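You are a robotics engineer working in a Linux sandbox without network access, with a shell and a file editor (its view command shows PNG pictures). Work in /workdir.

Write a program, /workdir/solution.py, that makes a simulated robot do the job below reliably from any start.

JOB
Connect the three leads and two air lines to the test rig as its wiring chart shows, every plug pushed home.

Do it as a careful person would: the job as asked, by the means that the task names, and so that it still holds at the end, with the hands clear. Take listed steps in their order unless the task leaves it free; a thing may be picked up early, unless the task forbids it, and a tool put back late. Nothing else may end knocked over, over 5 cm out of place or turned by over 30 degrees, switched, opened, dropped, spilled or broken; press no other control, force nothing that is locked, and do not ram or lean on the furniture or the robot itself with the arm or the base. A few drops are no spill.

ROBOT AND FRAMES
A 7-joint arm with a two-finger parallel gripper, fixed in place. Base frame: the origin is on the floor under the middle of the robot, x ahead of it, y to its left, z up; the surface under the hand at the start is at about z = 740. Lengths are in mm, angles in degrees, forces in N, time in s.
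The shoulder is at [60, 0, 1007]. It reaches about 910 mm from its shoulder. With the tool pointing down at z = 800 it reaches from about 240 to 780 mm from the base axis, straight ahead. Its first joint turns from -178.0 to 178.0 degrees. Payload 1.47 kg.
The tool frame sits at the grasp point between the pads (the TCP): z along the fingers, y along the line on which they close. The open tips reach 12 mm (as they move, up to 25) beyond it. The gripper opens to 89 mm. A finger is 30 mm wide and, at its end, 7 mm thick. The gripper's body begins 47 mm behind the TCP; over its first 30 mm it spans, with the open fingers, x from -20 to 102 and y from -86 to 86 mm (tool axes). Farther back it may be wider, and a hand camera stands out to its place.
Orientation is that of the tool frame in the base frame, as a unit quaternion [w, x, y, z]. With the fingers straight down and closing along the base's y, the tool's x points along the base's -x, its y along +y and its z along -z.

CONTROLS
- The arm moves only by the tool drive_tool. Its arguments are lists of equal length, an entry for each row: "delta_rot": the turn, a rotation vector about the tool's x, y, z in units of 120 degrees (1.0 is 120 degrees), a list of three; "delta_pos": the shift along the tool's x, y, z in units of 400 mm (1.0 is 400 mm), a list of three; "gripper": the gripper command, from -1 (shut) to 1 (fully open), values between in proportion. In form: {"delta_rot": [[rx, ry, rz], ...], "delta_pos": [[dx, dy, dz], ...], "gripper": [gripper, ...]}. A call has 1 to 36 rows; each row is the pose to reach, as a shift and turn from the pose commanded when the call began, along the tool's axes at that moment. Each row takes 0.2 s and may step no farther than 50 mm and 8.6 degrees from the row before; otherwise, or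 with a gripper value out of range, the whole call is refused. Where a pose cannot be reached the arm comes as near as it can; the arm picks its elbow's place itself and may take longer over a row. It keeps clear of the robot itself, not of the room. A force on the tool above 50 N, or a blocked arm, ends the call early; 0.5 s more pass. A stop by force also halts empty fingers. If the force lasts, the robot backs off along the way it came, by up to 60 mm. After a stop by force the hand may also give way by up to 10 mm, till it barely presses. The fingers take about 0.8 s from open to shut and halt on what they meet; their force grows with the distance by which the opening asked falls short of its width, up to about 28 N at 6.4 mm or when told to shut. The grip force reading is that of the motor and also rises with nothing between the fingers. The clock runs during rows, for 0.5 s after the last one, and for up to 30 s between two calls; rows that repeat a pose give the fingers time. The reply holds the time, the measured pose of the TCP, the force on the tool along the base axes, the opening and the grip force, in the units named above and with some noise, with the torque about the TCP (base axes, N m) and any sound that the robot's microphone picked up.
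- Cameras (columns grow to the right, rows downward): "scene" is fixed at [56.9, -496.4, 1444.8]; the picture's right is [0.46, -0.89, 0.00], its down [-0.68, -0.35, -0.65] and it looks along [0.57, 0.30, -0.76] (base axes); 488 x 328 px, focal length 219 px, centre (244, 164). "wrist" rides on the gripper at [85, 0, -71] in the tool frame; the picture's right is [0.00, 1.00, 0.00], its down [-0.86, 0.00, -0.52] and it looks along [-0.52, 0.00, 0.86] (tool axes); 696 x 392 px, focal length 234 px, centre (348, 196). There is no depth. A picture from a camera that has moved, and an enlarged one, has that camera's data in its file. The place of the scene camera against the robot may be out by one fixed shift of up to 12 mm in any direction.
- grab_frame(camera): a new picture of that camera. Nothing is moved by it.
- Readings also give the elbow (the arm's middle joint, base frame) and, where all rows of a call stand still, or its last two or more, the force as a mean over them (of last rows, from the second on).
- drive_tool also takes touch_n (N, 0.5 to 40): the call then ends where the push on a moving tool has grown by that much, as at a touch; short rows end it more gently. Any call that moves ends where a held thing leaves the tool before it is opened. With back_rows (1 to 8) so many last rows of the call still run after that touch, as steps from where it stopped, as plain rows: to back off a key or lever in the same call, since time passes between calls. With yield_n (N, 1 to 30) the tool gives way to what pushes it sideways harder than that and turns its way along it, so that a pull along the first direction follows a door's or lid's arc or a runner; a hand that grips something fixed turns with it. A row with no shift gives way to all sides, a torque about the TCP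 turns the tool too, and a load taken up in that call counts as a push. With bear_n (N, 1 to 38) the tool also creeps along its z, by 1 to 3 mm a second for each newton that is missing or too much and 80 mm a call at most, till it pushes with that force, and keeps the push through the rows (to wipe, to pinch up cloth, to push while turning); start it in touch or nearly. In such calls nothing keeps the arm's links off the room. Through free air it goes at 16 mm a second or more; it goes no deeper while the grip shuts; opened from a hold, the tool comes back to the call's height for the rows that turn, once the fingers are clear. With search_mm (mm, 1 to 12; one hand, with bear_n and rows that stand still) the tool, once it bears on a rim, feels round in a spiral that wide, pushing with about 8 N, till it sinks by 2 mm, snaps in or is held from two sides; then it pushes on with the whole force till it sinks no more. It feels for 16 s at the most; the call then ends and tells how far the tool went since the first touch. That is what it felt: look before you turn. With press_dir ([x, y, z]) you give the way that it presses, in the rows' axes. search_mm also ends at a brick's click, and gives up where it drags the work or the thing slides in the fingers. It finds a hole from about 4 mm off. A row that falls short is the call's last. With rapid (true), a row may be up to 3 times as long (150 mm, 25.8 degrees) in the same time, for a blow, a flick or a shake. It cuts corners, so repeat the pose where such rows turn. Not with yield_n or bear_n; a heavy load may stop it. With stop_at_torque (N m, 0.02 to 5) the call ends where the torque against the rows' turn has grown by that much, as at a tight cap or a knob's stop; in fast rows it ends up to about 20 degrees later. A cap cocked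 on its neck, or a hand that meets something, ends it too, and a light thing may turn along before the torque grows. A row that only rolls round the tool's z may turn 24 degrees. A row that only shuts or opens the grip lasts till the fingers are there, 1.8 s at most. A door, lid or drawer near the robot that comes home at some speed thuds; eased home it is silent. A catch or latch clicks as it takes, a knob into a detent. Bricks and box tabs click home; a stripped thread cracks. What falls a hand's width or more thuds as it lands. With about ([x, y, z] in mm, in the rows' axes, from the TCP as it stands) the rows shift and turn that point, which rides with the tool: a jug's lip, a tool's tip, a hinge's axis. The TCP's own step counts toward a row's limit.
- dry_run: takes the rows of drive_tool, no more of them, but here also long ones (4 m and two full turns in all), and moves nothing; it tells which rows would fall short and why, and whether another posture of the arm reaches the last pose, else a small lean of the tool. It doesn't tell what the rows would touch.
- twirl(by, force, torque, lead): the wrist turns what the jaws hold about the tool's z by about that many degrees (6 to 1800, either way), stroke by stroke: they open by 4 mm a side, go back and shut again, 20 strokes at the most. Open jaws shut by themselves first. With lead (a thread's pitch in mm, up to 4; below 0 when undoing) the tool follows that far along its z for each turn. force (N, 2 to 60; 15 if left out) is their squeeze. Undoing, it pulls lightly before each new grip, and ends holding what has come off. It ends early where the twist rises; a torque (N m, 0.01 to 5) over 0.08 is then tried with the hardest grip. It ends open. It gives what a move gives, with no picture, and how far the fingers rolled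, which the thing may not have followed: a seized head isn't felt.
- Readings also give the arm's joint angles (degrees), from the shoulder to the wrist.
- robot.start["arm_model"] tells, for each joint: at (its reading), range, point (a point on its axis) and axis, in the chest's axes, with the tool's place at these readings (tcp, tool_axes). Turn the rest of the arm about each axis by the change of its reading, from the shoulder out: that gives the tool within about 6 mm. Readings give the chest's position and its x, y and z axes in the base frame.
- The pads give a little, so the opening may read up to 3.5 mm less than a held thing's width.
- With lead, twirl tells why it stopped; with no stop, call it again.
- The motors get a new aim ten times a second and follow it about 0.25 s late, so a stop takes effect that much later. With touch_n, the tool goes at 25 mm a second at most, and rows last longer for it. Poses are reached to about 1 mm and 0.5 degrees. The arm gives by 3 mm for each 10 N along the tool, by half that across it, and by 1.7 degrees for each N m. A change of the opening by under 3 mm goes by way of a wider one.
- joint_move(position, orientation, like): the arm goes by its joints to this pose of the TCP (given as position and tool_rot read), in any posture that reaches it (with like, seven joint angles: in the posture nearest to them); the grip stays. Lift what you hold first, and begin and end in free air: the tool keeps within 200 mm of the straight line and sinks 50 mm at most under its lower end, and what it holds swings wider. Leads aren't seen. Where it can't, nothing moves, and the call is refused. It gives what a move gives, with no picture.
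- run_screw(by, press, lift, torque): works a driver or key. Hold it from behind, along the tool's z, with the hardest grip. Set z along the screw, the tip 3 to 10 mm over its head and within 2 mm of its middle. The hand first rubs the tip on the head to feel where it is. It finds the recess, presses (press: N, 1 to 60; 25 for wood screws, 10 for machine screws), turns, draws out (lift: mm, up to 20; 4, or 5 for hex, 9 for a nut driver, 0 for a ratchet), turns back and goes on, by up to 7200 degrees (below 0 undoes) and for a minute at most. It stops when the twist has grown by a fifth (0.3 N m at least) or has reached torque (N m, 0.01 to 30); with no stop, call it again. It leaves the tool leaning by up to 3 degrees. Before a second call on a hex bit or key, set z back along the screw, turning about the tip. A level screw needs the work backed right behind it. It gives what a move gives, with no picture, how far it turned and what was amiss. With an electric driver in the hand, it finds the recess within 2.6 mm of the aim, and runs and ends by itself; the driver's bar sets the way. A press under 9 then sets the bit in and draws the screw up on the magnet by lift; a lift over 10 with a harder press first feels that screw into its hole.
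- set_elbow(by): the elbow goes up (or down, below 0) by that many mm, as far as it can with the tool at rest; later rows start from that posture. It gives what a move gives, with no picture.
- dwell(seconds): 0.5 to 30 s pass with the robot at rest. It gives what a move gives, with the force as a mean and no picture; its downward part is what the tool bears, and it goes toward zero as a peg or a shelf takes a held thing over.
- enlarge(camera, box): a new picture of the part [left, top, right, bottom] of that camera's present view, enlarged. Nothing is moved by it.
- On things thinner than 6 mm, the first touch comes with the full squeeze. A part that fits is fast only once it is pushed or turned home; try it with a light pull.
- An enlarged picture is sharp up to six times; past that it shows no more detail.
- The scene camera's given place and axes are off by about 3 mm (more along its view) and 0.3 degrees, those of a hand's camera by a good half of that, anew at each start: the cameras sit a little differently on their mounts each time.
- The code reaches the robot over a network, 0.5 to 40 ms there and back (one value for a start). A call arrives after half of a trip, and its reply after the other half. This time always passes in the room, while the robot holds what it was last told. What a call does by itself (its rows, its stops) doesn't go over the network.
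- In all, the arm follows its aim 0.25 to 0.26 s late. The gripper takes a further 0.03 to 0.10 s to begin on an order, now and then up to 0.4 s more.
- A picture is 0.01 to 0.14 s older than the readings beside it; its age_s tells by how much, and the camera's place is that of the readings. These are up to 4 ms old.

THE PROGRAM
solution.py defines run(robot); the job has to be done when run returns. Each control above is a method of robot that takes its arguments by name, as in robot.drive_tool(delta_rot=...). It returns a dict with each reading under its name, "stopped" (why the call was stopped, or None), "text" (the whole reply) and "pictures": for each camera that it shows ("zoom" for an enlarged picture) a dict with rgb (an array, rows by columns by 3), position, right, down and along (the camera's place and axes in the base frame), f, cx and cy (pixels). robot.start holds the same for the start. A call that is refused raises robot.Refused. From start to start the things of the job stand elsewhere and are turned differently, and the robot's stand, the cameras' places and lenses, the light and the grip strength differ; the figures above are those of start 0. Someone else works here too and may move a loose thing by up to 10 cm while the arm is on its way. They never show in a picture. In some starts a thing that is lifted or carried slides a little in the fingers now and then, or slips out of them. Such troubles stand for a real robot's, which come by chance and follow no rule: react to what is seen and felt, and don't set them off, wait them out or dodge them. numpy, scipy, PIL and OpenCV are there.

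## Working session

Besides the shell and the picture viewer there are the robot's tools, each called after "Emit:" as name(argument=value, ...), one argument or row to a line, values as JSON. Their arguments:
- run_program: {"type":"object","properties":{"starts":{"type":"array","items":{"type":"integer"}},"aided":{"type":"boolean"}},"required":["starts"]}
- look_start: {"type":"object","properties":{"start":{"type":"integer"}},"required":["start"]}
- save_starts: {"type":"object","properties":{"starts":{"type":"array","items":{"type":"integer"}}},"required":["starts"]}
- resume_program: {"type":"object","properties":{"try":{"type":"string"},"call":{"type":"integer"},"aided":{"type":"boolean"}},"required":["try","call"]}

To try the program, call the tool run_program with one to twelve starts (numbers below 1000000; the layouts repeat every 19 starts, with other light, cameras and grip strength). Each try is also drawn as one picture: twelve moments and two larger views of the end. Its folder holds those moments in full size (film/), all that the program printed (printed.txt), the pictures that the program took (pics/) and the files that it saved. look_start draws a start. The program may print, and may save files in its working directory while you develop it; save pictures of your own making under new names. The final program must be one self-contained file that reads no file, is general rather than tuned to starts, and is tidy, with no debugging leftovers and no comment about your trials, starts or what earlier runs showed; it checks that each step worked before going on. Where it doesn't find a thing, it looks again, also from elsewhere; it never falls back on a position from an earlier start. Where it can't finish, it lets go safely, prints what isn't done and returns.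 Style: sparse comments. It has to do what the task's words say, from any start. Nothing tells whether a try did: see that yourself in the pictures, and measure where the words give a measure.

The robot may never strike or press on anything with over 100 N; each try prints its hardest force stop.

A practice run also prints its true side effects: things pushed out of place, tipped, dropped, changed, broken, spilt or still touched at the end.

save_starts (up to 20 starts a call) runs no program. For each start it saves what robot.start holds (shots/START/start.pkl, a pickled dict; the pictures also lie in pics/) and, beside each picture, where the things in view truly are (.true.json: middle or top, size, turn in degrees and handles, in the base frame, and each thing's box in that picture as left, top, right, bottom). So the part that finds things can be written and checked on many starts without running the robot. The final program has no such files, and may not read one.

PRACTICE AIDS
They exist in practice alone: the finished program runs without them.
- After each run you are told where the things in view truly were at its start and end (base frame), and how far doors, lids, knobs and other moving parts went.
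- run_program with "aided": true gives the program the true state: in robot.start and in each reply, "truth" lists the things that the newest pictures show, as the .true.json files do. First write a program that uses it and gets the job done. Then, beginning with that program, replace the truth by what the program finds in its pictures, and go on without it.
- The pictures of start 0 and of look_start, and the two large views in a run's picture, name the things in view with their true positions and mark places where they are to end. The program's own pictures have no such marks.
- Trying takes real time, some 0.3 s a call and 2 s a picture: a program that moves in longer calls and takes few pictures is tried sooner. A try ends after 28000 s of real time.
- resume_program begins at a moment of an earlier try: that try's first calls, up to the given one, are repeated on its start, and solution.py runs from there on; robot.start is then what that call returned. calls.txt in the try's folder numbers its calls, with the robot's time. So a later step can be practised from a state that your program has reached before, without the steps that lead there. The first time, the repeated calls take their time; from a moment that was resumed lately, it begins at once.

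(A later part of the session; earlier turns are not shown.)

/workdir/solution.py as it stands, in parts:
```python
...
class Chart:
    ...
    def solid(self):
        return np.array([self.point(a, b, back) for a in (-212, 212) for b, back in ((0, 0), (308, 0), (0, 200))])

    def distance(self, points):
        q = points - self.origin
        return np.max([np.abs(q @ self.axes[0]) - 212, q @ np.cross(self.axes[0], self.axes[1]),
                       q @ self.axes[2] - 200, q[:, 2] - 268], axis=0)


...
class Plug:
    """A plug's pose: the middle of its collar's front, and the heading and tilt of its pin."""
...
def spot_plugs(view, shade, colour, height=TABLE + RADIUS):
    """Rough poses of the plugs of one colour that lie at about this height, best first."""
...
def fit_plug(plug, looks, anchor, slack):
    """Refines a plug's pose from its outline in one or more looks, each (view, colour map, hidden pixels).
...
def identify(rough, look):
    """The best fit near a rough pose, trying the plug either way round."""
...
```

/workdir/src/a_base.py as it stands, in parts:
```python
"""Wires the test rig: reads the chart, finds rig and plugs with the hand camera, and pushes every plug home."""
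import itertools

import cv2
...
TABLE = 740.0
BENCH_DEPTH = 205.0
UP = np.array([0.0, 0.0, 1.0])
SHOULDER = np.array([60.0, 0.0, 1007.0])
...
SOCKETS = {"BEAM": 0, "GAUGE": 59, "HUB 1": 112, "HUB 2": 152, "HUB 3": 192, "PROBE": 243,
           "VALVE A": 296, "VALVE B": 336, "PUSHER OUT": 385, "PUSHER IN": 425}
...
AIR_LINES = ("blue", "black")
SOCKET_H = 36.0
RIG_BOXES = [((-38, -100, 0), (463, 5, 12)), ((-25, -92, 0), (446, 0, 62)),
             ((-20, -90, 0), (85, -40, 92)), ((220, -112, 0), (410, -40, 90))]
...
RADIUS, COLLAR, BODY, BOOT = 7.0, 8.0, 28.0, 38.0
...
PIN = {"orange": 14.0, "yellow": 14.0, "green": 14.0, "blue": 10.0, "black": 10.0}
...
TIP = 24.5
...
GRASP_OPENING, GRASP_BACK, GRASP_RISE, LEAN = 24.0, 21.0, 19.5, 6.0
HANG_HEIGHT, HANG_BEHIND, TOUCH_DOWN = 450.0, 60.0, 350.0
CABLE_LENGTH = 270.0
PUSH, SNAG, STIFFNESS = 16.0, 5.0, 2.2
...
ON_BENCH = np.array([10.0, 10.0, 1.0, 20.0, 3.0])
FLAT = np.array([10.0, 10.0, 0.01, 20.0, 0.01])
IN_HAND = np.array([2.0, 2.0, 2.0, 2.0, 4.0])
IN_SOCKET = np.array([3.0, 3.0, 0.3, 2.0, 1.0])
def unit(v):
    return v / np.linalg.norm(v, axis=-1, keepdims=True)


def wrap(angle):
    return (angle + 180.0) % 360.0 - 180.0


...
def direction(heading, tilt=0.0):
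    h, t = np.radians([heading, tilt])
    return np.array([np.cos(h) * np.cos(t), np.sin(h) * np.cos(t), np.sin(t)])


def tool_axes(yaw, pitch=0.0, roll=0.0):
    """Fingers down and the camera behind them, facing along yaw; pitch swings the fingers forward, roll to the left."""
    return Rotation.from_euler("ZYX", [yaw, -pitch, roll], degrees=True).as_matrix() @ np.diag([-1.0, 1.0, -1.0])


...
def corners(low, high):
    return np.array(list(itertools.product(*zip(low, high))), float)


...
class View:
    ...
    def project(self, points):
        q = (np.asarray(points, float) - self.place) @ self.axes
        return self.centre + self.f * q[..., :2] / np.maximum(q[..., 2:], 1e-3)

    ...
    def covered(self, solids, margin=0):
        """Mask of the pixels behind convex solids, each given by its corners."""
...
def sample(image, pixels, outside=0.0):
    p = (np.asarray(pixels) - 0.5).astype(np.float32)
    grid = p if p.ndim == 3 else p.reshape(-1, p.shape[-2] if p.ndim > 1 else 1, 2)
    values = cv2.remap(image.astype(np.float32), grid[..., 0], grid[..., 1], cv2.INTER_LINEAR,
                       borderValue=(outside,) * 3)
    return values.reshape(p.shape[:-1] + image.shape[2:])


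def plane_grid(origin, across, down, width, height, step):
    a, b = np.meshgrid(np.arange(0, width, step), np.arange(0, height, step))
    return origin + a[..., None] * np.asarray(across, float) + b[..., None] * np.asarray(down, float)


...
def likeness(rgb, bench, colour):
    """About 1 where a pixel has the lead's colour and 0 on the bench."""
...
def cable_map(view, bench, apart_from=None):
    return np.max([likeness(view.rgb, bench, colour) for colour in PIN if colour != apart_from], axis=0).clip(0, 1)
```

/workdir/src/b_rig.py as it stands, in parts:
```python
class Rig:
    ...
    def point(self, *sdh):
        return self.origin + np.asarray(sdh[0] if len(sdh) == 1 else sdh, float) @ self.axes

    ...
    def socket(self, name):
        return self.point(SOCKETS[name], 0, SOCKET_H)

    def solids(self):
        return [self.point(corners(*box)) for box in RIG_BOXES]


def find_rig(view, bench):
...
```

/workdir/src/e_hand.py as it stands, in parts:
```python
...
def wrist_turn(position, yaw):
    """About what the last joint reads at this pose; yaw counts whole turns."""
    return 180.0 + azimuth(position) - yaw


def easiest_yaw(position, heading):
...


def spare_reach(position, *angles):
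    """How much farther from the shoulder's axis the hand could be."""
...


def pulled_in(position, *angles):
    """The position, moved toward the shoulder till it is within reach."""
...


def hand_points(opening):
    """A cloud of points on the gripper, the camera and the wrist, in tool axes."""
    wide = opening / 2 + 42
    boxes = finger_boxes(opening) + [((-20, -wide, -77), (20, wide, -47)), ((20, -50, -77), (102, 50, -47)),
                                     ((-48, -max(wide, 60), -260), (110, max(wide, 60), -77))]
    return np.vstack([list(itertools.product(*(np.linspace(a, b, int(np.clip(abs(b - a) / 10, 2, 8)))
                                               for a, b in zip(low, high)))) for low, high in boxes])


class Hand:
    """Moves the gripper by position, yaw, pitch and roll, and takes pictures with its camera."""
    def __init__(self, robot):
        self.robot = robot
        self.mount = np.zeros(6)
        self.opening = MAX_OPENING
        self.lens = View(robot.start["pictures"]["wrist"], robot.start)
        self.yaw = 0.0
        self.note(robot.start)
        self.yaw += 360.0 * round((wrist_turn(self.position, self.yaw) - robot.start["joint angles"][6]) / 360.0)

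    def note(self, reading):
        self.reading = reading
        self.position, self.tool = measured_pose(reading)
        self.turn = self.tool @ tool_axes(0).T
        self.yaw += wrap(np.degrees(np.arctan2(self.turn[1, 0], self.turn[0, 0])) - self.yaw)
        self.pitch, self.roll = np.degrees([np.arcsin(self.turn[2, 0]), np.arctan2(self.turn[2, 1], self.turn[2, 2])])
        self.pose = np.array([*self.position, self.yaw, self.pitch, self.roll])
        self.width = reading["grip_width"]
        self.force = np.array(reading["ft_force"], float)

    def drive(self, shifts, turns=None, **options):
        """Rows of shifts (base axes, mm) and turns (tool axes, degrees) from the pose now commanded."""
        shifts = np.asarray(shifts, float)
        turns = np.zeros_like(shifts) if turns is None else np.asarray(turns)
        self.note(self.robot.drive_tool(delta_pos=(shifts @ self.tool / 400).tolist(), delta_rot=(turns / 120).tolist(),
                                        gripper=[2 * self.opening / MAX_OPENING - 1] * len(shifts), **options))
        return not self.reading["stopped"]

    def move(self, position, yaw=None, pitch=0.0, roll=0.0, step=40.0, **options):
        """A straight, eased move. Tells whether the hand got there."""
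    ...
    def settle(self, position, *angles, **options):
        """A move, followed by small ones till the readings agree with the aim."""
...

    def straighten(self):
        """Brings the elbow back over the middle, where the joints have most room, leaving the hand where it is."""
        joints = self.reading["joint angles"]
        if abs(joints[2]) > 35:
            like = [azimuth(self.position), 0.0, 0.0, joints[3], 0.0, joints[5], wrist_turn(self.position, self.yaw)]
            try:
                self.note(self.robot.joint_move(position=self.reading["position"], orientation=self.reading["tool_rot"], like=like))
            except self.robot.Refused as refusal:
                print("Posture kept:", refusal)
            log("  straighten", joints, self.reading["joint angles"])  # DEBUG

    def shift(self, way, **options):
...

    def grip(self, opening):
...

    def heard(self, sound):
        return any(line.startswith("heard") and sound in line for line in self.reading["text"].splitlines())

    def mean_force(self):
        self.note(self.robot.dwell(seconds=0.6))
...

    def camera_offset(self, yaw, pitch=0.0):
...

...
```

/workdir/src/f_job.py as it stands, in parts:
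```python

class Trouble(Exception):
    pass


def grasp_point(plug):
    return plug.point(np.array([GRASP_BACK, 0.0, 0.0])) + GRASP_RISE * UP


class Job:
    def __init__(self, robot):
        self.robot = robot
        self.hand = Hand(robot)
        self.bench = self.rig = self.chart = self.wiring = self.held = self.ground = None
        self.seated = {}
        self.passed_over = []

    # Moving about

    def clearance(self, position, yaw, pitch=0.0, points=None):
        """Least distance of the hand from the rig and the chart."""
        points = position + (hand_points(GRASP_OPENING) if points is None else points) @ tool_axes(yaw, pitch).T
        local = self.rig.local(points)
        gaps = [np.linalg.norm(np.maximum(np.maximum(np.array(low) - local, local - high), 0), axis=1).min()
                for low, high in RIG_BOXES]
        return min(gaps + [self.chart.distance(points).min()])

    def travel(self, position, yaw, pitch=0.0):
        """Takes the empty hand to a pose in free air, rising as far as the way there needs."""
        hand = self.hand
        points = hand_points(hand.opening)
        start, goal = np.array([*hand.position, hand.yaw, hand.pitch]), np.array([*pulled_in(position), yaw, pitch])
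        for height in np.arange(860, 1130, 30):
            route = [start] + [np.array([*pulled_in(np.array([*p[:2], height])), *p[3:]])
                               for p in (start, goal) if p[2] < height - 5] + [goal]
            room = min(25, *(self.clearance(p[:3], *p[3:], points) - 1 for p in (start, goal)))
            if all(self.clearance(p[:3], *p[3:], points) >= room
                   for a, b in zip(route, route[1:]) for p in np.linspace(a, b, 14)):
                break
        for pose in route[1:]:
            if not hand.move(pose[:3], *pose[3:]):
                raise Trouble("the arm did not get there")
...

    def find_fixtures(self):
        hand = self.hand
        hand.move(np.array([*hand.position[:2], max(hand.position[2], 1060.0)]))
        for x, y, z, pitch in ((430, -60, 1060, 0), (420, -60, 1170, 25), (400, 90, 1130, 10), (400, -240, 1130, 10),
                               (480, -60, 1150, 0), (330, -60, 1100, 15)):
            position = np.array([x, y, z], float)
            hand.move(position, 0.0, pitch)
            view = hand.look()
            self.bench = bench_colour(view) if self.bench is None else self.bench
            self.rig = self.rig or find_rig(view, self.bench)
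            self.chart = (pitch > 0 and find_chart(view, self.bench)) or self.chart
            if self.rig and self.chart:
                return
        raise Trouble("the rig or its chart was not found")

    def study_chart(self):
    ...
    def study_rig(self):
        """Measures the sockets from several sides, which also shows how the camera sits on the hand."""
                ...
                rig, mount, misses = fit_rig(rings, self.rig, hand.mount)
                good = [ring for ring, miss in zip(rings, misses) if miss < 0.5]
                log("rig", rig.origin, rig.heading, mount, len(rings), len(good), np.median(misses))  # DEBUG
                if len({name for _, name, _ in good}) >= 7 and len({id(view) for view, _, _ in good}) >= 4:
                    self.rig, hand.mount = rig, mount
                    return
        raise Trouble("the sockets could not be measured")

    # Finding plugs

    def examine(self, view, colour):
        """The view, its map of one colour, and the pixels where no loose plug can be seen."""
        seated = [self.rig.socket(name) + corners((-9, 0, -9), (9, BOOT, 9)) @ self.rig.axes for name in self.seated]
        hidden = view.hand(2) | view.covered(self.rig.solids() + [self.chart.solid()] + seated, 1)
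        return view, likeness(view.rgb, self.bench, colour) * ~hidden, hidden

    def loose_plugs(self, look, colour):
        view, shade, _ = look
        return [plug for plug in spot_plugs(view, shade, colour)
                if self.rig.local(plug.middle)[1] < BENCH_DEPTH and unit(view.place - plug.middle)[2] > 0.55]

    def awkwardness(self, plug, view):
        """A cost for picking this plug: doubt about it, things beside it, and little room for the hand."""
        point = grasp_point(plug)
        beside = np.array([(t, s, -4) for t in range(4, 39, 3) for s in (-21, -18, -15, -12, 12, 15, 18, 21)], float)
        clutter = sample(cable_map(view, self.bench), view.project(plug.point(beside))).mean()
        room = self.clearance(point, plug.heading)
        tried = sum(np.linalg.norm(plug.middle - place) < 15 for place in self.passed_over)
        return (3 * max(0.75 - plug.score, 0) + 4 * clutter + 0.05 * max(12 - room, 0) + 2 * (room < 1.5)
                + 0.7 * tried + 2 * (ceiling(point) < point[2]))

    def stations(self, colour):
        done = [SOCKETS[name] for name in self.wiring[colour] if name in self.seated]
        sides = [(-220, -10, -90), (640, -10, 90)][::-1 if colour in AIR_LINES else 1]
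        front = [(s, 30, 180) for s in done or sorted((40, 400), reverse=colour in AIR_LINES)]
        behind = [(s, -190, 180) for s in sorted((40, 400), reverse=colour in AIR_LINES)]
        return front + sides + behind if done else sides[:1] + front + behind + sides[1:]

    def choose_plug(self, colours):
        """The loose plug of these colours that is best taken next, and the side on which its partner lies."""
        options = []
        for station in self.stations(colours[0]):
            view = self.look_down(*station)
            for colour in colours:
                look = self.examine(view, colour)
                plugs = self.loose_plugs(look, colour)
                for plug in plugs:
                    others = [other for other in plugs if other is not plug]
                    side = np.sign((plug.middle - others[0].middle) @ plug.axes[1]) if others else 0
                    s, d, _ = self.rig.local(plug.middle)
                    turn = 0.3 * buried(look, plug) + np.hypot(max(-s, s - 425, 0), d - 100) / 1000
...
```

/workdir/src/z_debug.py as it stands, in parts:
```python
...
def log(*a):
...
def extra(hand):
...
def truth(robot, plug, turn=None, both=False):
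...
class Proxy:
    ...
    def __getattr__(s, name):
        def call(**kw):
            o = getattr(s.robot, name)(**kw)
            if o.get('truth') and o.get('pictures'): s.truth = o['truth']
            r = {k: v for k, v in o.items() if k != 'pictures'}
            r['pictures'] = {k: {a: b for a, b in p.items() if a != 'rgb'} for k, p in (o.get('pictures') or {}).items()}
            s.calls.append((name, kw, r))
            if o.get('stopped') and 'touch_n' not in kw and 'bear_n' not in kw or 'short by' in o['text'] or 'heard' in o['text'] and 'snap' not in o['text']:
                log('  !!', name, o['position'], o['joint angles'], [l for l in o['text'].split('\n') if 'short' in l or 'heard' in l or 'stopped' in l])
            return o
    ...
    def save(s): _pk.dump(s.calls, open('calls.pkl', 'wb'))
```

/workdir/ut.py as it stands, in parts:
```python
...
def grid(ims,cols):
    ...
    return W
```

```bash
cd /workdir && python - <<'E'
p='src/e_hand.py'; s=open(p).read()
s=s.replace('''    def heard(self, sound):
        return any(line.startswith("heard") and sound in line for line in self.reading["text"].splitlines())

''','')
s=s.replace('''        self.yaw = 0.0
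        self.note(robot.start)''','''        self.yaw = 0.0
        self.sounds = ""
        self.note(robot.start)''')
s=s.replace('''        self.force = np.array(reading["ft_force"], float)
''','''        self.force = np.array(reading["ft_force"], float)
        self.sounds += str(reading.get("heard", ""))
''')
s=s.replace('''def hand_points(opening):''','''@functools.lru_cache
def hand_points(opening):''')
open(p,'w').write(s)
p='src/a_base.py'; s=open(p).read()
s=s.replace('import itertools\n','import functools\nimport itertools\n')
open(p,'w').write(s)
E
cat > src/d_z_cable.py <<'E'


class Ground:
    """Places on the bench, with their distance from whatever a picture shows to be in the way."""
    STEP = 2.0

    def __init__(self, rig, view, blocked):
        self.rig = rig
        self.corner = np.array([-300.0, -320.0, 2.0])
        self.grid = plane_grid(rig.point(self.corner), rig.axes[0], rig.axes[1], 1030, 320 + BENCH_DEPTH, self.STEP)
        self.pixels = view.project(self.grid)
        free = sample(blocked, self.pixels, 1.0) < 0.35
        self.distances = self.STEP * cv2.distanceTransform(free.astype(np.uint8), cv2.DIST_L2, 5)
        self.places = self.grid[::3, ::3].reshape(-1, 3)

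    def room(self, points):
        return sample(self.distances, (self.rig.local(points) - self.corner)[..., :2] / self.STEP + 0.5)

    def showing(self, shade):
        return self.grid[sample(shade, self.pixels) > 0.45]


def meeting_points(view, shades, grid):
    """Places where two leads touch or cross."""
    pixels = view.project(grid)
    near = [cv2.dilate((sample(shade, pixels) > 0.45).astype(np.uint8), np.ones((5, 5), np.uint8)) for shade in shades]
    return grid[np.sum(near, axis=0) > 1]


def lies_over(view, upper, lower, points):
    """The area (square mm) in which one lead interrupts another near these points."""
    low, high = points.min(0) - (25, 25, -3), points.max(0) + 25
    pixels = view.project(plane_grid(low, (1, 0, 0), (0, 1, 0), *(high - low)[:2], 0.5))
    upper, lower = sample(upper, pixels), sample(lower, pixels)
    spots = np.argwhere((upper > 0.55) & (upper > lower + 0.3))[:, None, ::-1] + 0.5
    steps = np.array([2 * r * direction(h)[:2] for r in (4, 6, 9) for h in range(0, 180, 8)])
    if not len(spots):
        return 0.0
    return (np.minimum(sample(lower, spots + steps), sample(lower, spots - steps)).max(1) > 0.6).sum() / 4


def lengths_along(points, start):
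    """Distance of each point of a cable from start, measured along the cable and across small gaps."""
    tree = cKDTree(points)
    return dijkstra(tree.sparse_distance_matrix(tree, 12.0), indices=tree.query(start)[1])


def straight_pieces(points):
    """Number, middle and heading (either way round) of the points where a single cable runs."""
    tree = cKDTree(points)
    for k in range(0, len(points), 3):
        near = points[tree.query_ball_point(points[k], 14.0)]
        if len(near) >= 12:
            spread, axes = np.linalg.eigh(np.cov(near[:, :2].T))
            if spread[0] < 2.6 ** 2 and spread[1] > 7.0 ** 2:
                yield k, near.mean(0), np.degrees(np.arctan2(axes[1, 1], axes[0, 1]))
E
python - <<'E'
old=open('/workdir/src/f_job.py').read()
fix=old[old.index('    def find_fixtures'):old.index('    # Finding plugs')]
open('/workdir/src/f_job.py','w').write('''

class Trouble(Exception):
    pass


class Survey:
    """What is known about the bench, and the looking that finds it out."""

    def __init__(self, robot):
        self.robot = robot
        self.hand = Hand(robot)
        self.bench = self.rig = self.chart = self.wiring = None
        self.seated = set()
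        self.passed_over = []

    def seated_boxes(self):
        return [((SOCKETS[name] - 8, 0, SOCKET_H - 8), (SOCKETS[name] + 8, BOOT, SOCKET_H + 8)) for name in self.seated]

    def clearance(self, position, *angles):
        """Least distance of the hand from the rig, the plugs in it and the chart."""
        points = position + hand_points(max(self.hand.opening, GRASP_OPENING)) @ tool_axes(*angles).T
        local = self.rig.local(points)
        gaps = [np.linalg.norm(np.maximum(np.maximum(np.array(low) - local, local - high), 0), axis=1).min()
                for low, high in RIG_BOXES + self.seated_boxes()]
        return min(gaps + [self.chart.distance(points).min()])

    def travel(self, position, yaw, pitch=0.0, roll=0.0, **options):
        """Takes the hand to a pose in free air, rising as far as the way there needs."""
        start, goal = self.hand.pose, np.array([*pulled_in(position, yaw, pitch, roll), yaw, pitch, roll])
        room = min(25, *(self.clearance(p[:3], *p[3:]) - 1 for p in (start, goal)))
        for height in np.arange(860, 1130, 30):
            route = [start] + [np.array([*pulled_in(np.array([*p[:2], height]), *p[3:]), *p[3:]])
                               for p in (start, goal) if p[2] < height - 5] + [goal]
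            if all(self.clearance(p[:3], *p[3:]) >= room for a, b in zip(route, route[1:]) for p in np.linspace(a, b, 14)):
                break
        for pose in route[1:]:
            if not self.hand.move(pose[:3], *pose[3:], **options):
                raise Trouble("the arm did not get there")

    def look_down(self, s, d, turn):
        """A picture from high above, with the camera over (s, d) and facing by turn from the rig's heading."""
        heading = self.rig.heading + turn
        position = pulled_in(self.rig.point(s, d, 385) - self.hand.camera_offset(heading))
        self.travel(position, easiest_yaw(position, heading))
        if self.chart.distance(position[None] - 80 * UP)[0] > 240:
            self.hand.straighten()
        return self.hand.look()

'''+fix+'''    def examine(self, view, colour):
        """The view, its map of one colour, and the pixels where no loose plug can be seen."""
        solids = [self.rig.point(corners(*box)) for box in RIG_BOXES + self.seated_boxes()]
        hidden = view.hand(2) | view.covered(solids + [self.chart.solid()], 1)
        return view, likeness(view.rgb, self.bench, colour) * ~hidden, hidden

    def ground(self, view, colour):
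        return Ground(self.rig, view, cable_map(view, self.bench, colour) + self.examine(view, colour)[2])

    def loose_plugs(self, look, colour):
        view, shade, _ = look
        return [plug for plug in spot_plugs(view, shade, colour)
                if self.rig.local(plug.middle)[1] < BENCH_DEPTH and unit(view.place - plug.middle)[2] > 0.55]

    def free_sockets(self, colour):
        return [name for name in self.wiring[colour] if name not in self.seated]

    def stations(self, near):
        """Places to look down from, beginning with those that show most of the bench near a point."""
        s, d, _ = self.rig.local(near)
        fixed = [(-220, -10, -90), (640, -10, 90), (40, 30, 180), (400, 30, 180), (40, -190, 180), (400, -190, 180)]
        fixed.sort(key=lambda station: np.hypot(station[0] - s, station[1] + 60 * (station[2] == 180) - d))
        return [(s, 30, 180)] * int(d > 20 and -130 < s < 600) + fixed

    def next_lead(self, colours):
        """The lead to connect next and where it lies: one that is on top, and one in the way before the others."""
        near = self.rig.point(560 if colours[0] in AIR_LINES else -130, -10, 0)
        for station in self.stations(near):
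            view = self.look_down(*station)
            looks = {colour: self.examine(view, colour) for colour in colours}
            places = {colour: [plug.middle for plug in self.loose_plugs(look, colour)] for colour, look in looks.items()}
            costs = {colour: min(np.hypot(max(-s, s - 425, 0), d - 100) for s, d, _ in self.rig.local(np.array(spots)))
                     for colour, spots in places.items() if spots}
            for a, b in itertools.combinations(colours, 2):
                points = meeting_points(view, [looks[a][1], looks[b][1]], self.ground(view, a).grid)
                if len(points) and a in costs and b in costs:
                    close = self.hand.look(points.mean(0), np.ptp(points, axis=0).max() + 90)
                    shades = [likeness(close.rgb, self.bench, colour).clip(0, 1) for colour in (a, b)]
                    lead = lies_over(close, *shades, points) - lies_over(close, *shades[::-1], points)
                    costs[b if lead > 0 else a] += 1000 * (abs(lead) > 2)
                    log("  cross", a, b, lies_over(close, *shades, points), lies_over(close, *shades[::-1], points))  # DEBUG
            if costs:
                colour = min(costs, key=costs.get)
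                log("lead", colour, costs)  # DEBUG
                return colour, places[colour][0]
        return colours[0], near

    def grasp(self, plug):
        """Pose of the hand for taking a plug, leaning where the rig or the reach asks for it, and its room there."""
        turn = wrap(plug.heading - self.rig.heading)
        yaw = easiest_yaw(plug.middle, self.rig.heading + 0.9 * turn) + 0.1 * turn
        options = []
        for back, lean in itertools.product((0, 4), [np.zeros(2)] + [LEAN * direction(h)[:2] for h in range(0, 360, 45)]):
            axes = tool_axes(yaw, *lean)
            position = plug.front - (GRASP_BACK + back) * plug.axis - GRASP_RISE * axes[:, 2]
            lowest = position[2] + (hand_points(GRASP_OPENING) @ axes[2]).min()
            position -= max(self.rig.origin[2] + 1.7 - lowest, 0) * axes[:, 2]
            room = min(self.clearance(position, yaw, *lean), spare_reach(position, yaw, *lean) + 2)
            options.append((min(room, 6) - 0.4 * (back + np.linalg.norm(lean)), np.array([*position, yaw, *lean]), room))
        return max(options, key=lambda option: option[0])[1:]

    def clutter(self, view, middle, heading):
        """How much cable lies where the fingers would come down on either side of a point."""
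        spots = [middle + t * direction(heading) + s * direction(heading + 90)
                 for t in range(-18, 19, 3) for s in (-21, -18, -15, -12, 12, 15, 18, 21)]
        return sample(cable_map(view, self.bench), view.project(spots)).mean()

    def awkwardness(self, plug, view):
        """A cost for picking this plug: doubt about it, things beside it, and little room for the hand."""
        pose, room = self.grasp(plug)
        clutter = self.clutter(view, plug.front - GRASP_BACK * plug.axis - 4 * UP, plug.heading)
        tried = sum(np.linalg.norm(plug.middle - place) < 15 for place in self.passed_over)
        return (3 * max(0.75 - plug.score, 0) + 4 * clutter + 0.05 * max(12 - room, 0) + 0.1 * np.linalg.norm(pose[4:])
                + 0.7 * (room < 1.0) + tried)

    def choose_plug(self, colour, near):
        """The cost, the loose plug that is best taken, the side on which its partner lies, and the view."""
        options, cables = [], []
        for station in self.stations(near):
            view = self.look_down(*station)
            look = self.examine(view, colour)
            plugs = self.loose_plugs(look, colour)
            cables.append((len(self.ground(view, colour).showing(look[1])), station))
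            for plug in plugs:
                others = [other for other in plugs if other is not plug]
                side = np.sign((plug.middle - others[0].middle) @ plug.axes[1]) if others else 0
                options.append((self.awkwardness(plug, view), plug, side, station))
                log("  option", colour, self.rig.local(plug.middle), plug.heading, plug.score, options[-1][0], side)  # DEBUG
            if any(option[0] < 1.0 for option in options) or sum(p.score > 0.6 for p in plugs) >= len(self.free_sockets(colour)):
                break
        return min(options, key=lambda option: option[0], default=(np.inf, None, 0, max(cables)[1]))

    def measure(self, plug):
        """Looks at a loose plug from one side and then from over it; gives its exact pose."""
        hand, colour = self.hand, plug.colour
        yaw = self.grasp(plug)[0][3]
        spots = [pulled_in(plug.middle + 130 * UP + aside * plug.axes[1]) for aside in (-75, 75)]
        self.travel(max(spots, key=lambda p: min(self.clearance(p, yaw), 40) + self.rig.local(p)[1] / 50
                        - abs(np.linalg.norm(p[:2]) - 520) / 20), yaw)
        looks = [self.examine(hand.look(plug.middle, 140), colour)]
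        near = [p for p in self.loose_plugs(looks[0], colour) if np.linalg.norm(p.middle - plug.middle) < 30]
        plug = identify((near + [plug])[0], looks[0])
        log("  hover", plug.pose, plug.score, [p.score for p in near])  # DEBUG
        if plug.score < 0.45:
            raise Trouble("the plug is not where it was seen")
        pose, room = self.grasp(plug)
        if room < 0.5:
            raise Trouble("there is no room for the fingers")
        up = -tool_axes(*pose[3:])[:, 2]
        self.travel(pose[:3] + 100 * up, *pose[3:])
        if not hand.move(pose[:3] + 28 * up, *pose[3:], touch_n=6.0):
            raise Trouble("the hand did not get over the plug")
        looks.append(self.examine(hand.look(plug.middle, 90), colour))
        anchor = np.array([*plug.front[:2], self.rig.origin[2] + RADIUS, plug.pose[3], 0.0])
        plug = fit_plug(plug, looks, anchor, ON_BENCH)
        log("  close", plug.pose, plug.score, truth(self.robot, plug), pose[4:], room)  # DEBUG
        if max(plug.front[2], (plug.front - BODY * plug.axis)[2]) < anchor[2] + 1.2:
            plug = fit_plug(plug, looks, anchor, FLAT)
        if fit_plug(plug, looks[1:], plug.pose, FLAT).score < 0.4:
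            raise Trouble("the plug was not seen clearly")
        return plug

    def plug_in(self, name, gap=0.0):
        colour = next(colour for colour, pair in self.wiring.items() if name in pair)
        return Plug(colour, [*(self.rig.socket(name) - gap * self.rig.inward), self.rig.heading, 0.0])

    def gap_seen(self, view, name):
        """How far the right plug's collar stands off a socket, or None where the view shows no such plug."""
        look = (view, likeness(view.rgb, self.bench, self.plug_in(name).colour), view.hand(2))
        starts = [self.plug_in(name, gap) for gap in (0.0, 5.0, 10.0)]
        seen = max((fit_plug(start, [look], start.pose, IN_SOCKET) for start in starts), key=lambda plug: plug.score)
        s, gap, _ = self.rig.local(seen.front)
        log("   socket", name, s - SOCKETS[name], gap, seen.pose[3:], seen.score, truth(self.robot, starts[0]))  # DEBUG
        return gap if seen.score > 0.45 and abs(s - SOCKETS[name]) < 3 and -3 < gap < PIN[seen.colour] else None

    def look_at_sockets(self, s, turn=0.0):
        target, heading = self.rig.point(s, 18, SOCKET_H), self.rig.heading + turn
        position = target - 50 * direction(heading) + 185 * UP - self.hand.camera_offset(heading)
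        self.travel(position, self.hand.yaw + wrap(heading - self.hand.yaw) if self.turnable(position, heading)
                    else easiest_yaw(position, heading))
        return self.hand.look(target, 110)

    def turnable(self, position, heading):
        """Whether the wrist can take the short way round to this heading."""
        return abs(wrist_turn(position, self.hand.yaw + wrap(heading - self.hand.yaw))) < 226
''')
E
python - <<'E'
p='/workdir/src/f_job.py'; s=open(p).read()
s=s.replace('''        self.travel(position, self.hand.yaw + wrap(heading - self.hand.yaw) if self.turnable(position, heading)
                    else easiest_yaw(position, heading))
''','''        self.travel(position, self.hand.nearest_yaw(position, heading))
''')
s=s[:s.index('\n    def turnable')]
open(p,'w').write(s)
p='/workdir/src/e_hand.py'; s=open(p).read()
s=s.replace('''    def straighten(self):''','''    def nearest_yaw(self, position, heading):
        """The yaw for a heading that takes the least turning and that the wrist can reach."""
        yaw = self.yaw + wrap(heading - self.yaw)
        return yaw if abs(wrist_turn(position, yaw)) < 226 else easiest_yaw(position, yaw)

    def straighten(self):''')
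open(p,'w').write(s)
p='/workdir/src/b_rig.py'; s=open(p).read()
s=s.replace('''
    def solids(self):
        return [self.point(corners(*box)) for box in RIG_BOXES]
''','')
open(p,'w').write(s)
E
cat > src/g_job.py <<'E'


class Job(Survey):
    """The handling of the leads."""

    def __init__(self, robot):
        super().__init__(robot)
        self.held = self.taken_from = self.front = self.whereabouts = None

    def pick(self, plug):
        hand = self.hand
        self.passed_over.append(plug.middle)
        plug = self.measure(plug)
        pose = self.grasp(plug)[0]
        pose[3] = hand.yaw + wrap(pose[3] - hand.yaw)
        if not hand.settle(pose[:3], *pose[3:], touch_n=6.0) and np.linalg.norm(hand.position - pose[:3]) > 2.5:
            raise Trouble("the fingers met something on the way down")
        self.close_on(plug)
        self.check_held()
        self.carry(hand.position - 45 * hand.tool[:, 2], *pose[3:])

    def close_on(self, plug):
        hand = self.hand
        hand.grip(0.0)
        offset = (plug.front - hand.position) @ hand.turn
        self.held = Plug(plug.colour, [offset[0], 0.0, offset[2], 0.0, plug.tilt - hand.pitch])
        self.taken_from = hand.pose
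        log("  gripped", hand.width, self.held.pose)  # DEBUG
        if not 12.5 < hand.width < 15.2:
            raise Trouble("the fingers do not hold the plug")

    def held_plug(self):
        hand, held = self.hand, self.held
        return Plug(held.colour, [*(hand.position + hand.turn @ held.front), hand.yaw, held.tilt + hand.pitch])

    def check_held(self):
        hand, expected = self.hand, self.held_plug()
        view = hand.look(expected.middle, 70)
        look = (view, likeness(view.rgb, self.bench, expected.colour), np.zeros(view.rgb.shape[:2], bool))
        seen = fit_plug(expected, [look], expected.pose, IN_HAND)
        across = np.cross(hand.tool[:, 1], unit(expected.middle - view.place))
        slide = (seen.middle - expected.middle) @ across
        log("  held", slide, (seen.front - expected.front) @ hand.turn, seen.pose[3:] - expected.pose[3:], seen.score,  # DEBUG
            truth(self.robot, expected, hand.turn), hand.width)  # DEBUG

    def carry(self, position, yaw=None, pitch=0.0, roll=0.0, free=False):
        """Moves what the hand holds; unless the lead hangs free, it stops at the first pull."""
        hand = self.hand
        width, yaw = hand.width, hand.yaw if yaw is None else yaw
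        arrived = hand.move(pulled_in(position, yaw, pitch, roll), yaw, pitch, roll, 30.0, touch_n=None if free else SNAG)
        self.whereabouts = hand.position
        if hand.width < 0.7 * width:
            raise Trouble("the lead slipped out of the fingers")
        if not arrived:
            raise Trouble("the lead was held back")

    def plan_lead(self, colour, side):
        """The socket for the first plug, and a free place for the second to lie in meanwhile."""
        ground = self.ground(self.front, colour)
        s, d, _ = self.rig.local(ground.places).T
        room = np.minimum(ground.room(ground.places), 80)
        plans = []
        for name, toward in zip(sorted(self.wiring[colour], key=SOCKETS.get), (1, -1)):
            aside = toward * (s - SOCKETS[name])
            value = room - 1.5 * np.abs(d - 135) - 0.5 * np.abs(aside - 180) + 10 * side * toward
            value[(aside < 130) | (aside > 210)] = -np.inf
            plans.append((value.max(), name, ground.places[value.argmax()]))
        log("  plan", [(p[0], p[1], self.rig.local(p[2])) for p in plans], side)  # DEBUG
        return max(plans, key=lambda plan: plan[0])[1:]

    def bring_lead(self, name, landing):
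        """Lifts the whole lead by one plug, takes it round the rig, and lays the other plug down at landing."""
        def high(s, d):
            points = [self.rig.point(s, d, h) for h in np.linspace(HANG_HEIGHT, TOUCH_DOWN + 30, 8)]
            return pulled_in(next((point for point in points if spare_reach(point) >= 0), points[-1]))

        s, d, _ = self.rig.local(high(*self.rig.local(self.hand.position)[:2]))
        if d < 40:
            s = min(s, -110) if s < 210 else max(s, 535)
        self.carry(high(s, d))
        if d < 40:
            self.carry(high(s, 70), free=True)
        s, d, _ = self.rig.local(landing)
        s += 35 * np.sign(s - SOCKETS[name])
        self.carry(high(s, d + 5 - HANG_BEHIND), easiest_yaw(self.rig.socket(name), self.rig.heading), free=True)
        self.robot.dwell(seconds=1.5)
        self.carry(np.array([*self.hand.position[:2], TABLE + TOUCH_DOWN]), free=True)
        self.carry(self.rig.point(SOCKETS[name], 45, 200), free=True)
        self.carry(self.rig.point(SOCKETS[name], 45, 110), free=True)
        self.whereabouts = landing

    def bring_plug(self, name):
        s, d, _ = self.rig.local(self.hand.position)
        self.carry(self.rig.point(s, d, 115 if d > 20 else 140))
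        if d < 70:
            self.carry(self.rig.point(s, 80, 115))
        self.carry(self.rig.point(SOCKETS[name], 75, 115), self.hand.nearest_yaw(self.rig.socket(name), self.rig.heading))

    def line_up(self, name, gap):
        """Sets the held plug in line with a socket, its pin this far from the face."""
        yaw, pitch = self.hand.yaw + wrap(self.rig.heading - self.hand.yaw), -self.held.tilt
        front = self.rig.socket(name) - (PIN[self.held.colour] + gap) * self.rig.inward
        if not self.hand.settle(front - tool_axes(yaw, pitch) @ tool_axes(0).T @ self.held.front, yaw, pitch, touch_n=8.0):
            raise Trouble("the plug met something before the socket")

    def gap(self):
        return self.rig.local(self.held_plug().front)[1]

    def load(self, pull):
        """Moves along the socket's axis till the hand pulls on the plug with about this force."""
        for _ in range(4):
            force = self.hand.mean_force() @ self.rig.inward
            if abs(force - pull) < 0.9:
                break
            self.hand.shift(np.clip((force - pull) / STIFFNESS, -2.0 if force > -3 else -8.0, 3.0) * self.rig.inward)
        return self.hand.mean_force() @ self.rig.inward

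    def press(self, rocking=0.0, **options):
        """Bears on the plug along the socket's axis, rocking it up and down about its pin by so many degrees."""
        hand = self.hand
        turns = np.outer(rocking * np.sin(np.linspace(0, 2 * np.pi, 25)[1:]) if rocking else np.zeros(8), (0, 1, 0))
        if rocking:
            options["about"] = ((self.held_plug().front + 5 * self.rig.inward - hand.position) @ hand.tool).tolist()
        hand.drive(0 * turns, turns, bear_n=PUSH, press_dir=(self.rig.inward @ hand.tool).tolist(), **options)
        log("  press", rocking, list(options), self.gap(), hand.force, extra(hand))  # DEBUG

    def insert(self, name):
        hand, pin = self.hand, PIN[self.held.colour]
        self.line_up(name, 14.0)
        self.check_held()
        self.line_up(name, 2.5)
        hand.sounds = ""
        hand.shift((pin + 12) * self.rig.inward, touch_n=7.0)
        log("  push", self.gap(), hand.force, extra(hand))  # DEBUG
        if self.gap() > pin - 4.0:
            self.line_up(name, 2.5)
            self.press(search_mm=5.0)
        self.push_home(name)

    def push_home(self, name):
        """Pushes till the plug snaps in, tries it with a light pull, and lets go."""
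        hand, pin = self.hand, PIN[self.held.colour]
        for rocking in (0.0, 5.0, 9.0):
            if not rocking or "snap" not in hand.sounds and 1.0 < self.gap() < pin - 2:
                self.press(rocking)
        pulling = self.load(3.0)
        log("  pull", pulling, self.gap(), hand.sounds, extra(hand))  # DEBUG
        if pulling < 1.5 or "snap" not in hand.sounds and self.gap() > 1.5:
            hand.shift(-(pin + 8) * self.rig.inward, touch_n=20.0)
            raise Trouble("the plug did not go home")
        self.load(-1.0)
        self.seated.add(name)
        self.let_go()

    def let_go(self):
        hand = self.hand
        hand.grip(GRASP_OPENING)
        self.held = None
        rise = max(TABLE + 135 - hand.position[2], 0)
        hand.move(pulled_in(hand.position + rise * UP, *hand.pose[3:]), *hand.pose[3:], touch_n=SNAG if rise > 1 else None)

    def set_down(self):
        """Lays what is still held where it was taken from, or on the nearest free part of the bench, and lets go."""
        hand = self.hand
        if self.held is not None and hand.width > 2 and hand.position[2] > TABLE + 40:
            ground = self.ground(self.front, self.held.colour)
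            away = np.linalg.norm((ground.places - hand.position)[:, :2], axis=1)
            value = np.minimum(ground.room(ground.places), 45) - 0.15 * away - 0.5 * np.abs(self.rig.local(ground.places)[:, 1] - 100)
            pose = np.array([*(ground.places[value.argmax()] + TIP * UP), hand.yaw, 0.0, 0.0])
            if np.linalg.norm((self.taken_from[:3] - hand.position)[:2]) < max(away[value.argmax()], 60) and self.taken_from[2] < TABLE + 40:
                pose = self.taken_from
            height = max(hand.position[2], TABLE + 115)
            for place, angles in ((hand.position, hand.pose[3:]), (pose, pose[3:])):
                hand.move(pulled_in(np.array([*place[:2], height]), *angles), *angles, touch_n=SNAG + 2)
            hand.move(pose[:3], *pose[3:], touch_n=3.0)
            self.whereabouts = hand.position
        self.let_go()

    def find_hold(self, view, colour, plug):
        """A place on the cable to take it by: its middle, the heading toward the plug, and the length to the plug."""
        points = self.ground(view, colour).showing(self.examine(view, colour)[1])
        if len(points) < 30:
            raise Trouble("the lead was not found")
        if plug is None:
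            lengths = lengths_along(points, self.tether(colour, np.median(points, axis=0)))
            end = points[np.where(np.isfinite(lengths), lengths, 0).argmax()]
        lengths = lengths_along(points, end if plug is None else plug.middle)
        options = []
        for k, middle, heading in straight_pieces(points):
            if (20 if plug is None else 45) < lengths[k] < 220:
                near = np.linalg.norm(points - middle, axis=1) < 14
                heading += 180 * (((points[near] - middle) @ direction(heading)) @ (lengths[near] - lengths[k]) > 0)
                position = middle + TIP * UP
                room = min(self.clearance(position, heading), spare_reach(position), BENCH_DEPTH - self.rig.local(middle)[1])
                tried = sum(np.linalg.norm(middle - place) < 20 for place in self.passed_over)
                options.append((0.2 * max(15 - room, 0) + 0.01 * abs(lengths[k] - 65) + tried, middle, heading, lengths[k]))
        options = sorted(options, key=lambda option: option[0])[:40]
        if not options:
            raise Trouble("the cable offers no hold")
        return min(options, key=lambda option: option[0] + 8 * self.clutter(view, *option[1:3]))[1:]

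    def tether(self, colour, otherwise):
        """Where the lead's cable leaves a plug that is already seated."""
        ends = [self.rig.point(SOCKETS[name], BOOT, 2) for name in self.wiring[colour] if name in self.seated]
        return (ends + [otherwise])[0]

    def pinch(self, colour, middle, heading):
        hand = self.hand
        self.passed_over.append(middle)
        for height in (120, 90, 70):
            self.travel(middle + height * UP, hand.yaw + wrap(heading - hand.yaw) if height < 120 else easiest_yaw(middle, heading))
            view = hand.look(middle, 110)
            pieces = list(straight_pieces(self.ground(view, colour).showing(self.examine(view, colour)[1])))
            _, place, along = min(pieces, key=lambda piece: np.linalg.norm(piece[1] - middle), default=(0, middle + 99, 0))
            if np.linalg.norm(place - middle) > 30:
                raise Trouble("the cable is not where it was seen")
            middle, heading = place, heading + wrap(2 * (along - heading)) / 2
        angles = (hand.yaw + wrap(heading - hand.yaw),)
        hand.move(middle + 55 * UP, *angles, touch_n=SNAG)
        hand.settle(np.array([*middle[:2], self.rig.origin[2] + TIP + 0.6]), *angles, touch_n=4.0)
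        hand.grip(0.0)
        self.held, self.taken_from = Plug(colour, np.zeros(5)), hand.pose
        log("  pinched", hand.width, hand.position, heading)  # DEBUG
        if not 0.7 < hand.width < 6.5:
            raise Trouble("the fingers do not hold the cable")

    def relay(self, colour, plug, station):
        """Takes a lead by its cable and lays its awkward plug on free ground."""
        hand, view = self.hand, self.look_down(*station)
        middle, heading, length = self.find_hold(view, colour, plug)
        ground, tether = self.ground(view, colour), self.tether(colour, middle - (CABLE_LENGTH - length) / 2 * direction(heading))
        places, plans = ground.places, []
        for turn in range(-150, 151, 30):
            way = direction(heading + turn)
            ends = places + length * way
            room = np.min([ground.room(places + t * way) for t in (0, length / 2, length, length + 35)], axis=0)
            radius = np.linalg.norm((ends - SHOULDER)[:, :2], axis=1)
            value = (np.minimum(room, 55) - 0.15 * np.linalg.norm(places - middle, axis=1) - 0.1 * abs(turn)
                     + 25 * unit(places - tether + 1e-6) @ way - np.maximum(radius - 620, 0) - np.maximum(300 - radius, 0)
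                     - np.maximum(np.maximum(self.rig.local(ends), self.rig.local(places))[:, 1] - 150, 0)
                     - np.maximum(np.linalg.norm(places - tether, axis=1) - (CABLE_LENGTH - length - 40), 0))
            plans.append((value.max(), places[value.argmax()], turn))
        _, place, turn = max(plans, key=lambda plan: plan[0])
        log("relay", colour, self.rig.local(middle), heading, length, self.rig.local(place), turn)  # DEBUG
        self.pinch(colour, middle, heading)
        yaw = hand.nearest_yaw(place, heading + turn)
        self.carry(hand.position + 110 * UP)
        self.carry(place + 135 * UP + 25 * direction(yaw), yaw)
        hand.move(place + (TIP + 3) * UP, touch_n=4.0)
        self.whereabouts = place + length * direction(yaw)
        self.let_go()

    def connect_plug(self, colour):
        """Seats one more plug of a lead, or makes that easier."""
        names = self.free_sockets(colour)
        if len(names) == 2:
            self.front = self.look_down(np.mean([SOCKETS[name] for name in names]), 30, 180)
        cost, plug, side, station = self.choose_plug(colour, self.whereabouts)
        if cost > 2.0:
            return self.relay(colour, plug, station)
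        log("plug", colour, self.rig.local(plug.middle), plug.heading)  # DEBUG
        if len(names) == 2:
            name, landing = self.plan_lead(colour, side)
            self.pick(plug)
            self.bring_lead(name, landing)
        else:
            name = names[0]
            self.pick(plug)
            self.bring_plug(name)
        self.insert(name)
        self.passed_over = []
        self.confirm(name, self.hand.look(self.rig.socket(name), 110))

    def confirm(self, name, view):
        """Sees whether a plug is home, and pushes it again if it stands proud."""
        gap = self.gap_seen(view, name)
        for turn in (0, 35, -35):
            if gap is None or gap > 1.2:
                gap = self.gap_seen(self.look_at_sockets(SOCKETS[name], turn), name)
                if gap is not None:
                    break
        if gap is not None and gap <= 1.2:
            return True
        self.seated.discard(name)
        self.whereabouts = self.rig.point(SOCKETS[name], 100, 0)
        if gap is not None:
            plug = self.plug_in(name, gap)
            position = plug.front - GRASP_BACK * plug.axis + GRASP_RISE * UP
            self.travel(position + 80 * UP, self.hand.nearest_yaw(position, plug.heading))
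            if not self.hand.settle(position, self.hand.yaw, touch_n=6.0):
                raise Trouble("the fingers met something on the way down")
            self.close_on(plug)
            self.hand.sounds = ""
            self.push_home(name)
        return False

    def attempt(self, step, *arguments):
        """Runs a step; where it fails, frees the hand and says why."""
        try:
            return step(*arguments)
        except (Trouble, self.robot.Refused) as trouble:
            print("Trying again:", trouble)
            log("TROUBLE", trouble, self.hand.width, extra(self.hand))  # DEBUG
            self.set_down()

    def connect(self, colours):
        colours = [colour for colour in colours if self.free_sockets(colour)]
        while colours:
            colour, self.whereabouts = self.attempt(self.next_lead, colours) or (colours[0], self.hand.position)
            colours.remove(colour)
            for _ in range(12):
                if self.free_sockets(colour):
                    self.attempt(self.connect_plug, colour)

    def all_home(self):
        """Looks along the row of sockets; tells whether every plug was seen to be home."""
        home = []
        for names in np.array_split(list(SOCKETS), 4):
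            view = self.look_at_sockets(np.mean([SOCKETS[name] for name in names]))
            home += [self.attempt(self.confirm, name, view) for name in names if name in self.seated]
        return len(home) == len(SOCKETS) and all(home)

    def run(self):
        self.find_fixtures()
        self.study_chart()
        self.study_rig()
        self.hand.grip(GRASP_OPENING)
        for _ in range(3):
            self.connect([colour for colour in PIN if colour not in AIR_LINES])
            self.connect(AIR_LINES)
            if self.attempt(self.all_home):
                break
        self.hand.move(pulled_in(self.rig.point(210, 110, 330)))


def run(robot):
    robot = Proxy(robot)  # DEBUG
    job = Job(robot)
    try:
        job.run()
    except (Trouble, robot.Refused) as trouble:
        print("Stopped:", trouble)
    finally:  # DEBUG
        robot.save()  # DEBUG
    missing = [name for name in SOCKETS if name not in job.seated]
    print("Not connected: " + ", ".join(missing) if missing else "All ten plugs are home.")
E
python - <<'E'
p='/workdir/src/e_hand.py'; s=open(p).read()
s=s.replace('''        turns = np.zeros_like(shifts) if turns is None else np.asarray(turns)
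''','''        turns = np.zeros_like(shifts) if turns is None else np.asarray(turns)
        options = {name: value for name, value in options.items() if value is not None}
''')
open(p,'w').write(s)
p='/workdir/src/z_debug.py'; s=open(p).read()
s=s.replace("            s.calls.append((name, kw, r))\n","            s.calls.append((name, kw, r))\n            if 'left the' in o['text'] or 'slid' in o['text']: log('  !! SLIP', o['position'], o['grip_width'], o['stopped'])\n")
open(p,'w').write(s)
E
python build.py dbg && python -m pyflakes solution.py 2>/dev/null; python - <<'E'
exec(open('/workdir/dev.py').read())
print(tool_axes(0,0,6)[:,2], tool_axes(0,6,0)[:,2], spare_reach(np.array([776.,0,766])), spare_reach(np.array([776.,0,766]),0,6,0))
class H: pass
h=H(); h.yaw=30; h.sounds=''
q=Rotation.from_matrix(tool_axes(30,5,-4)).as_quat(); Hand.note(h,dict(position=[0,0,0],tool_rot=[q[3],*q[:3]],grip_width=1,ft_force=[0,0,0])); print(h.pose)
E
```

```text
1366 lines
[ 0.    0.1  -0.99] [ 0.1   0.   -0.99] -4.910694778778179 24.118889000287254
[ 0.  0.  0. 30.  5. -4.]
```

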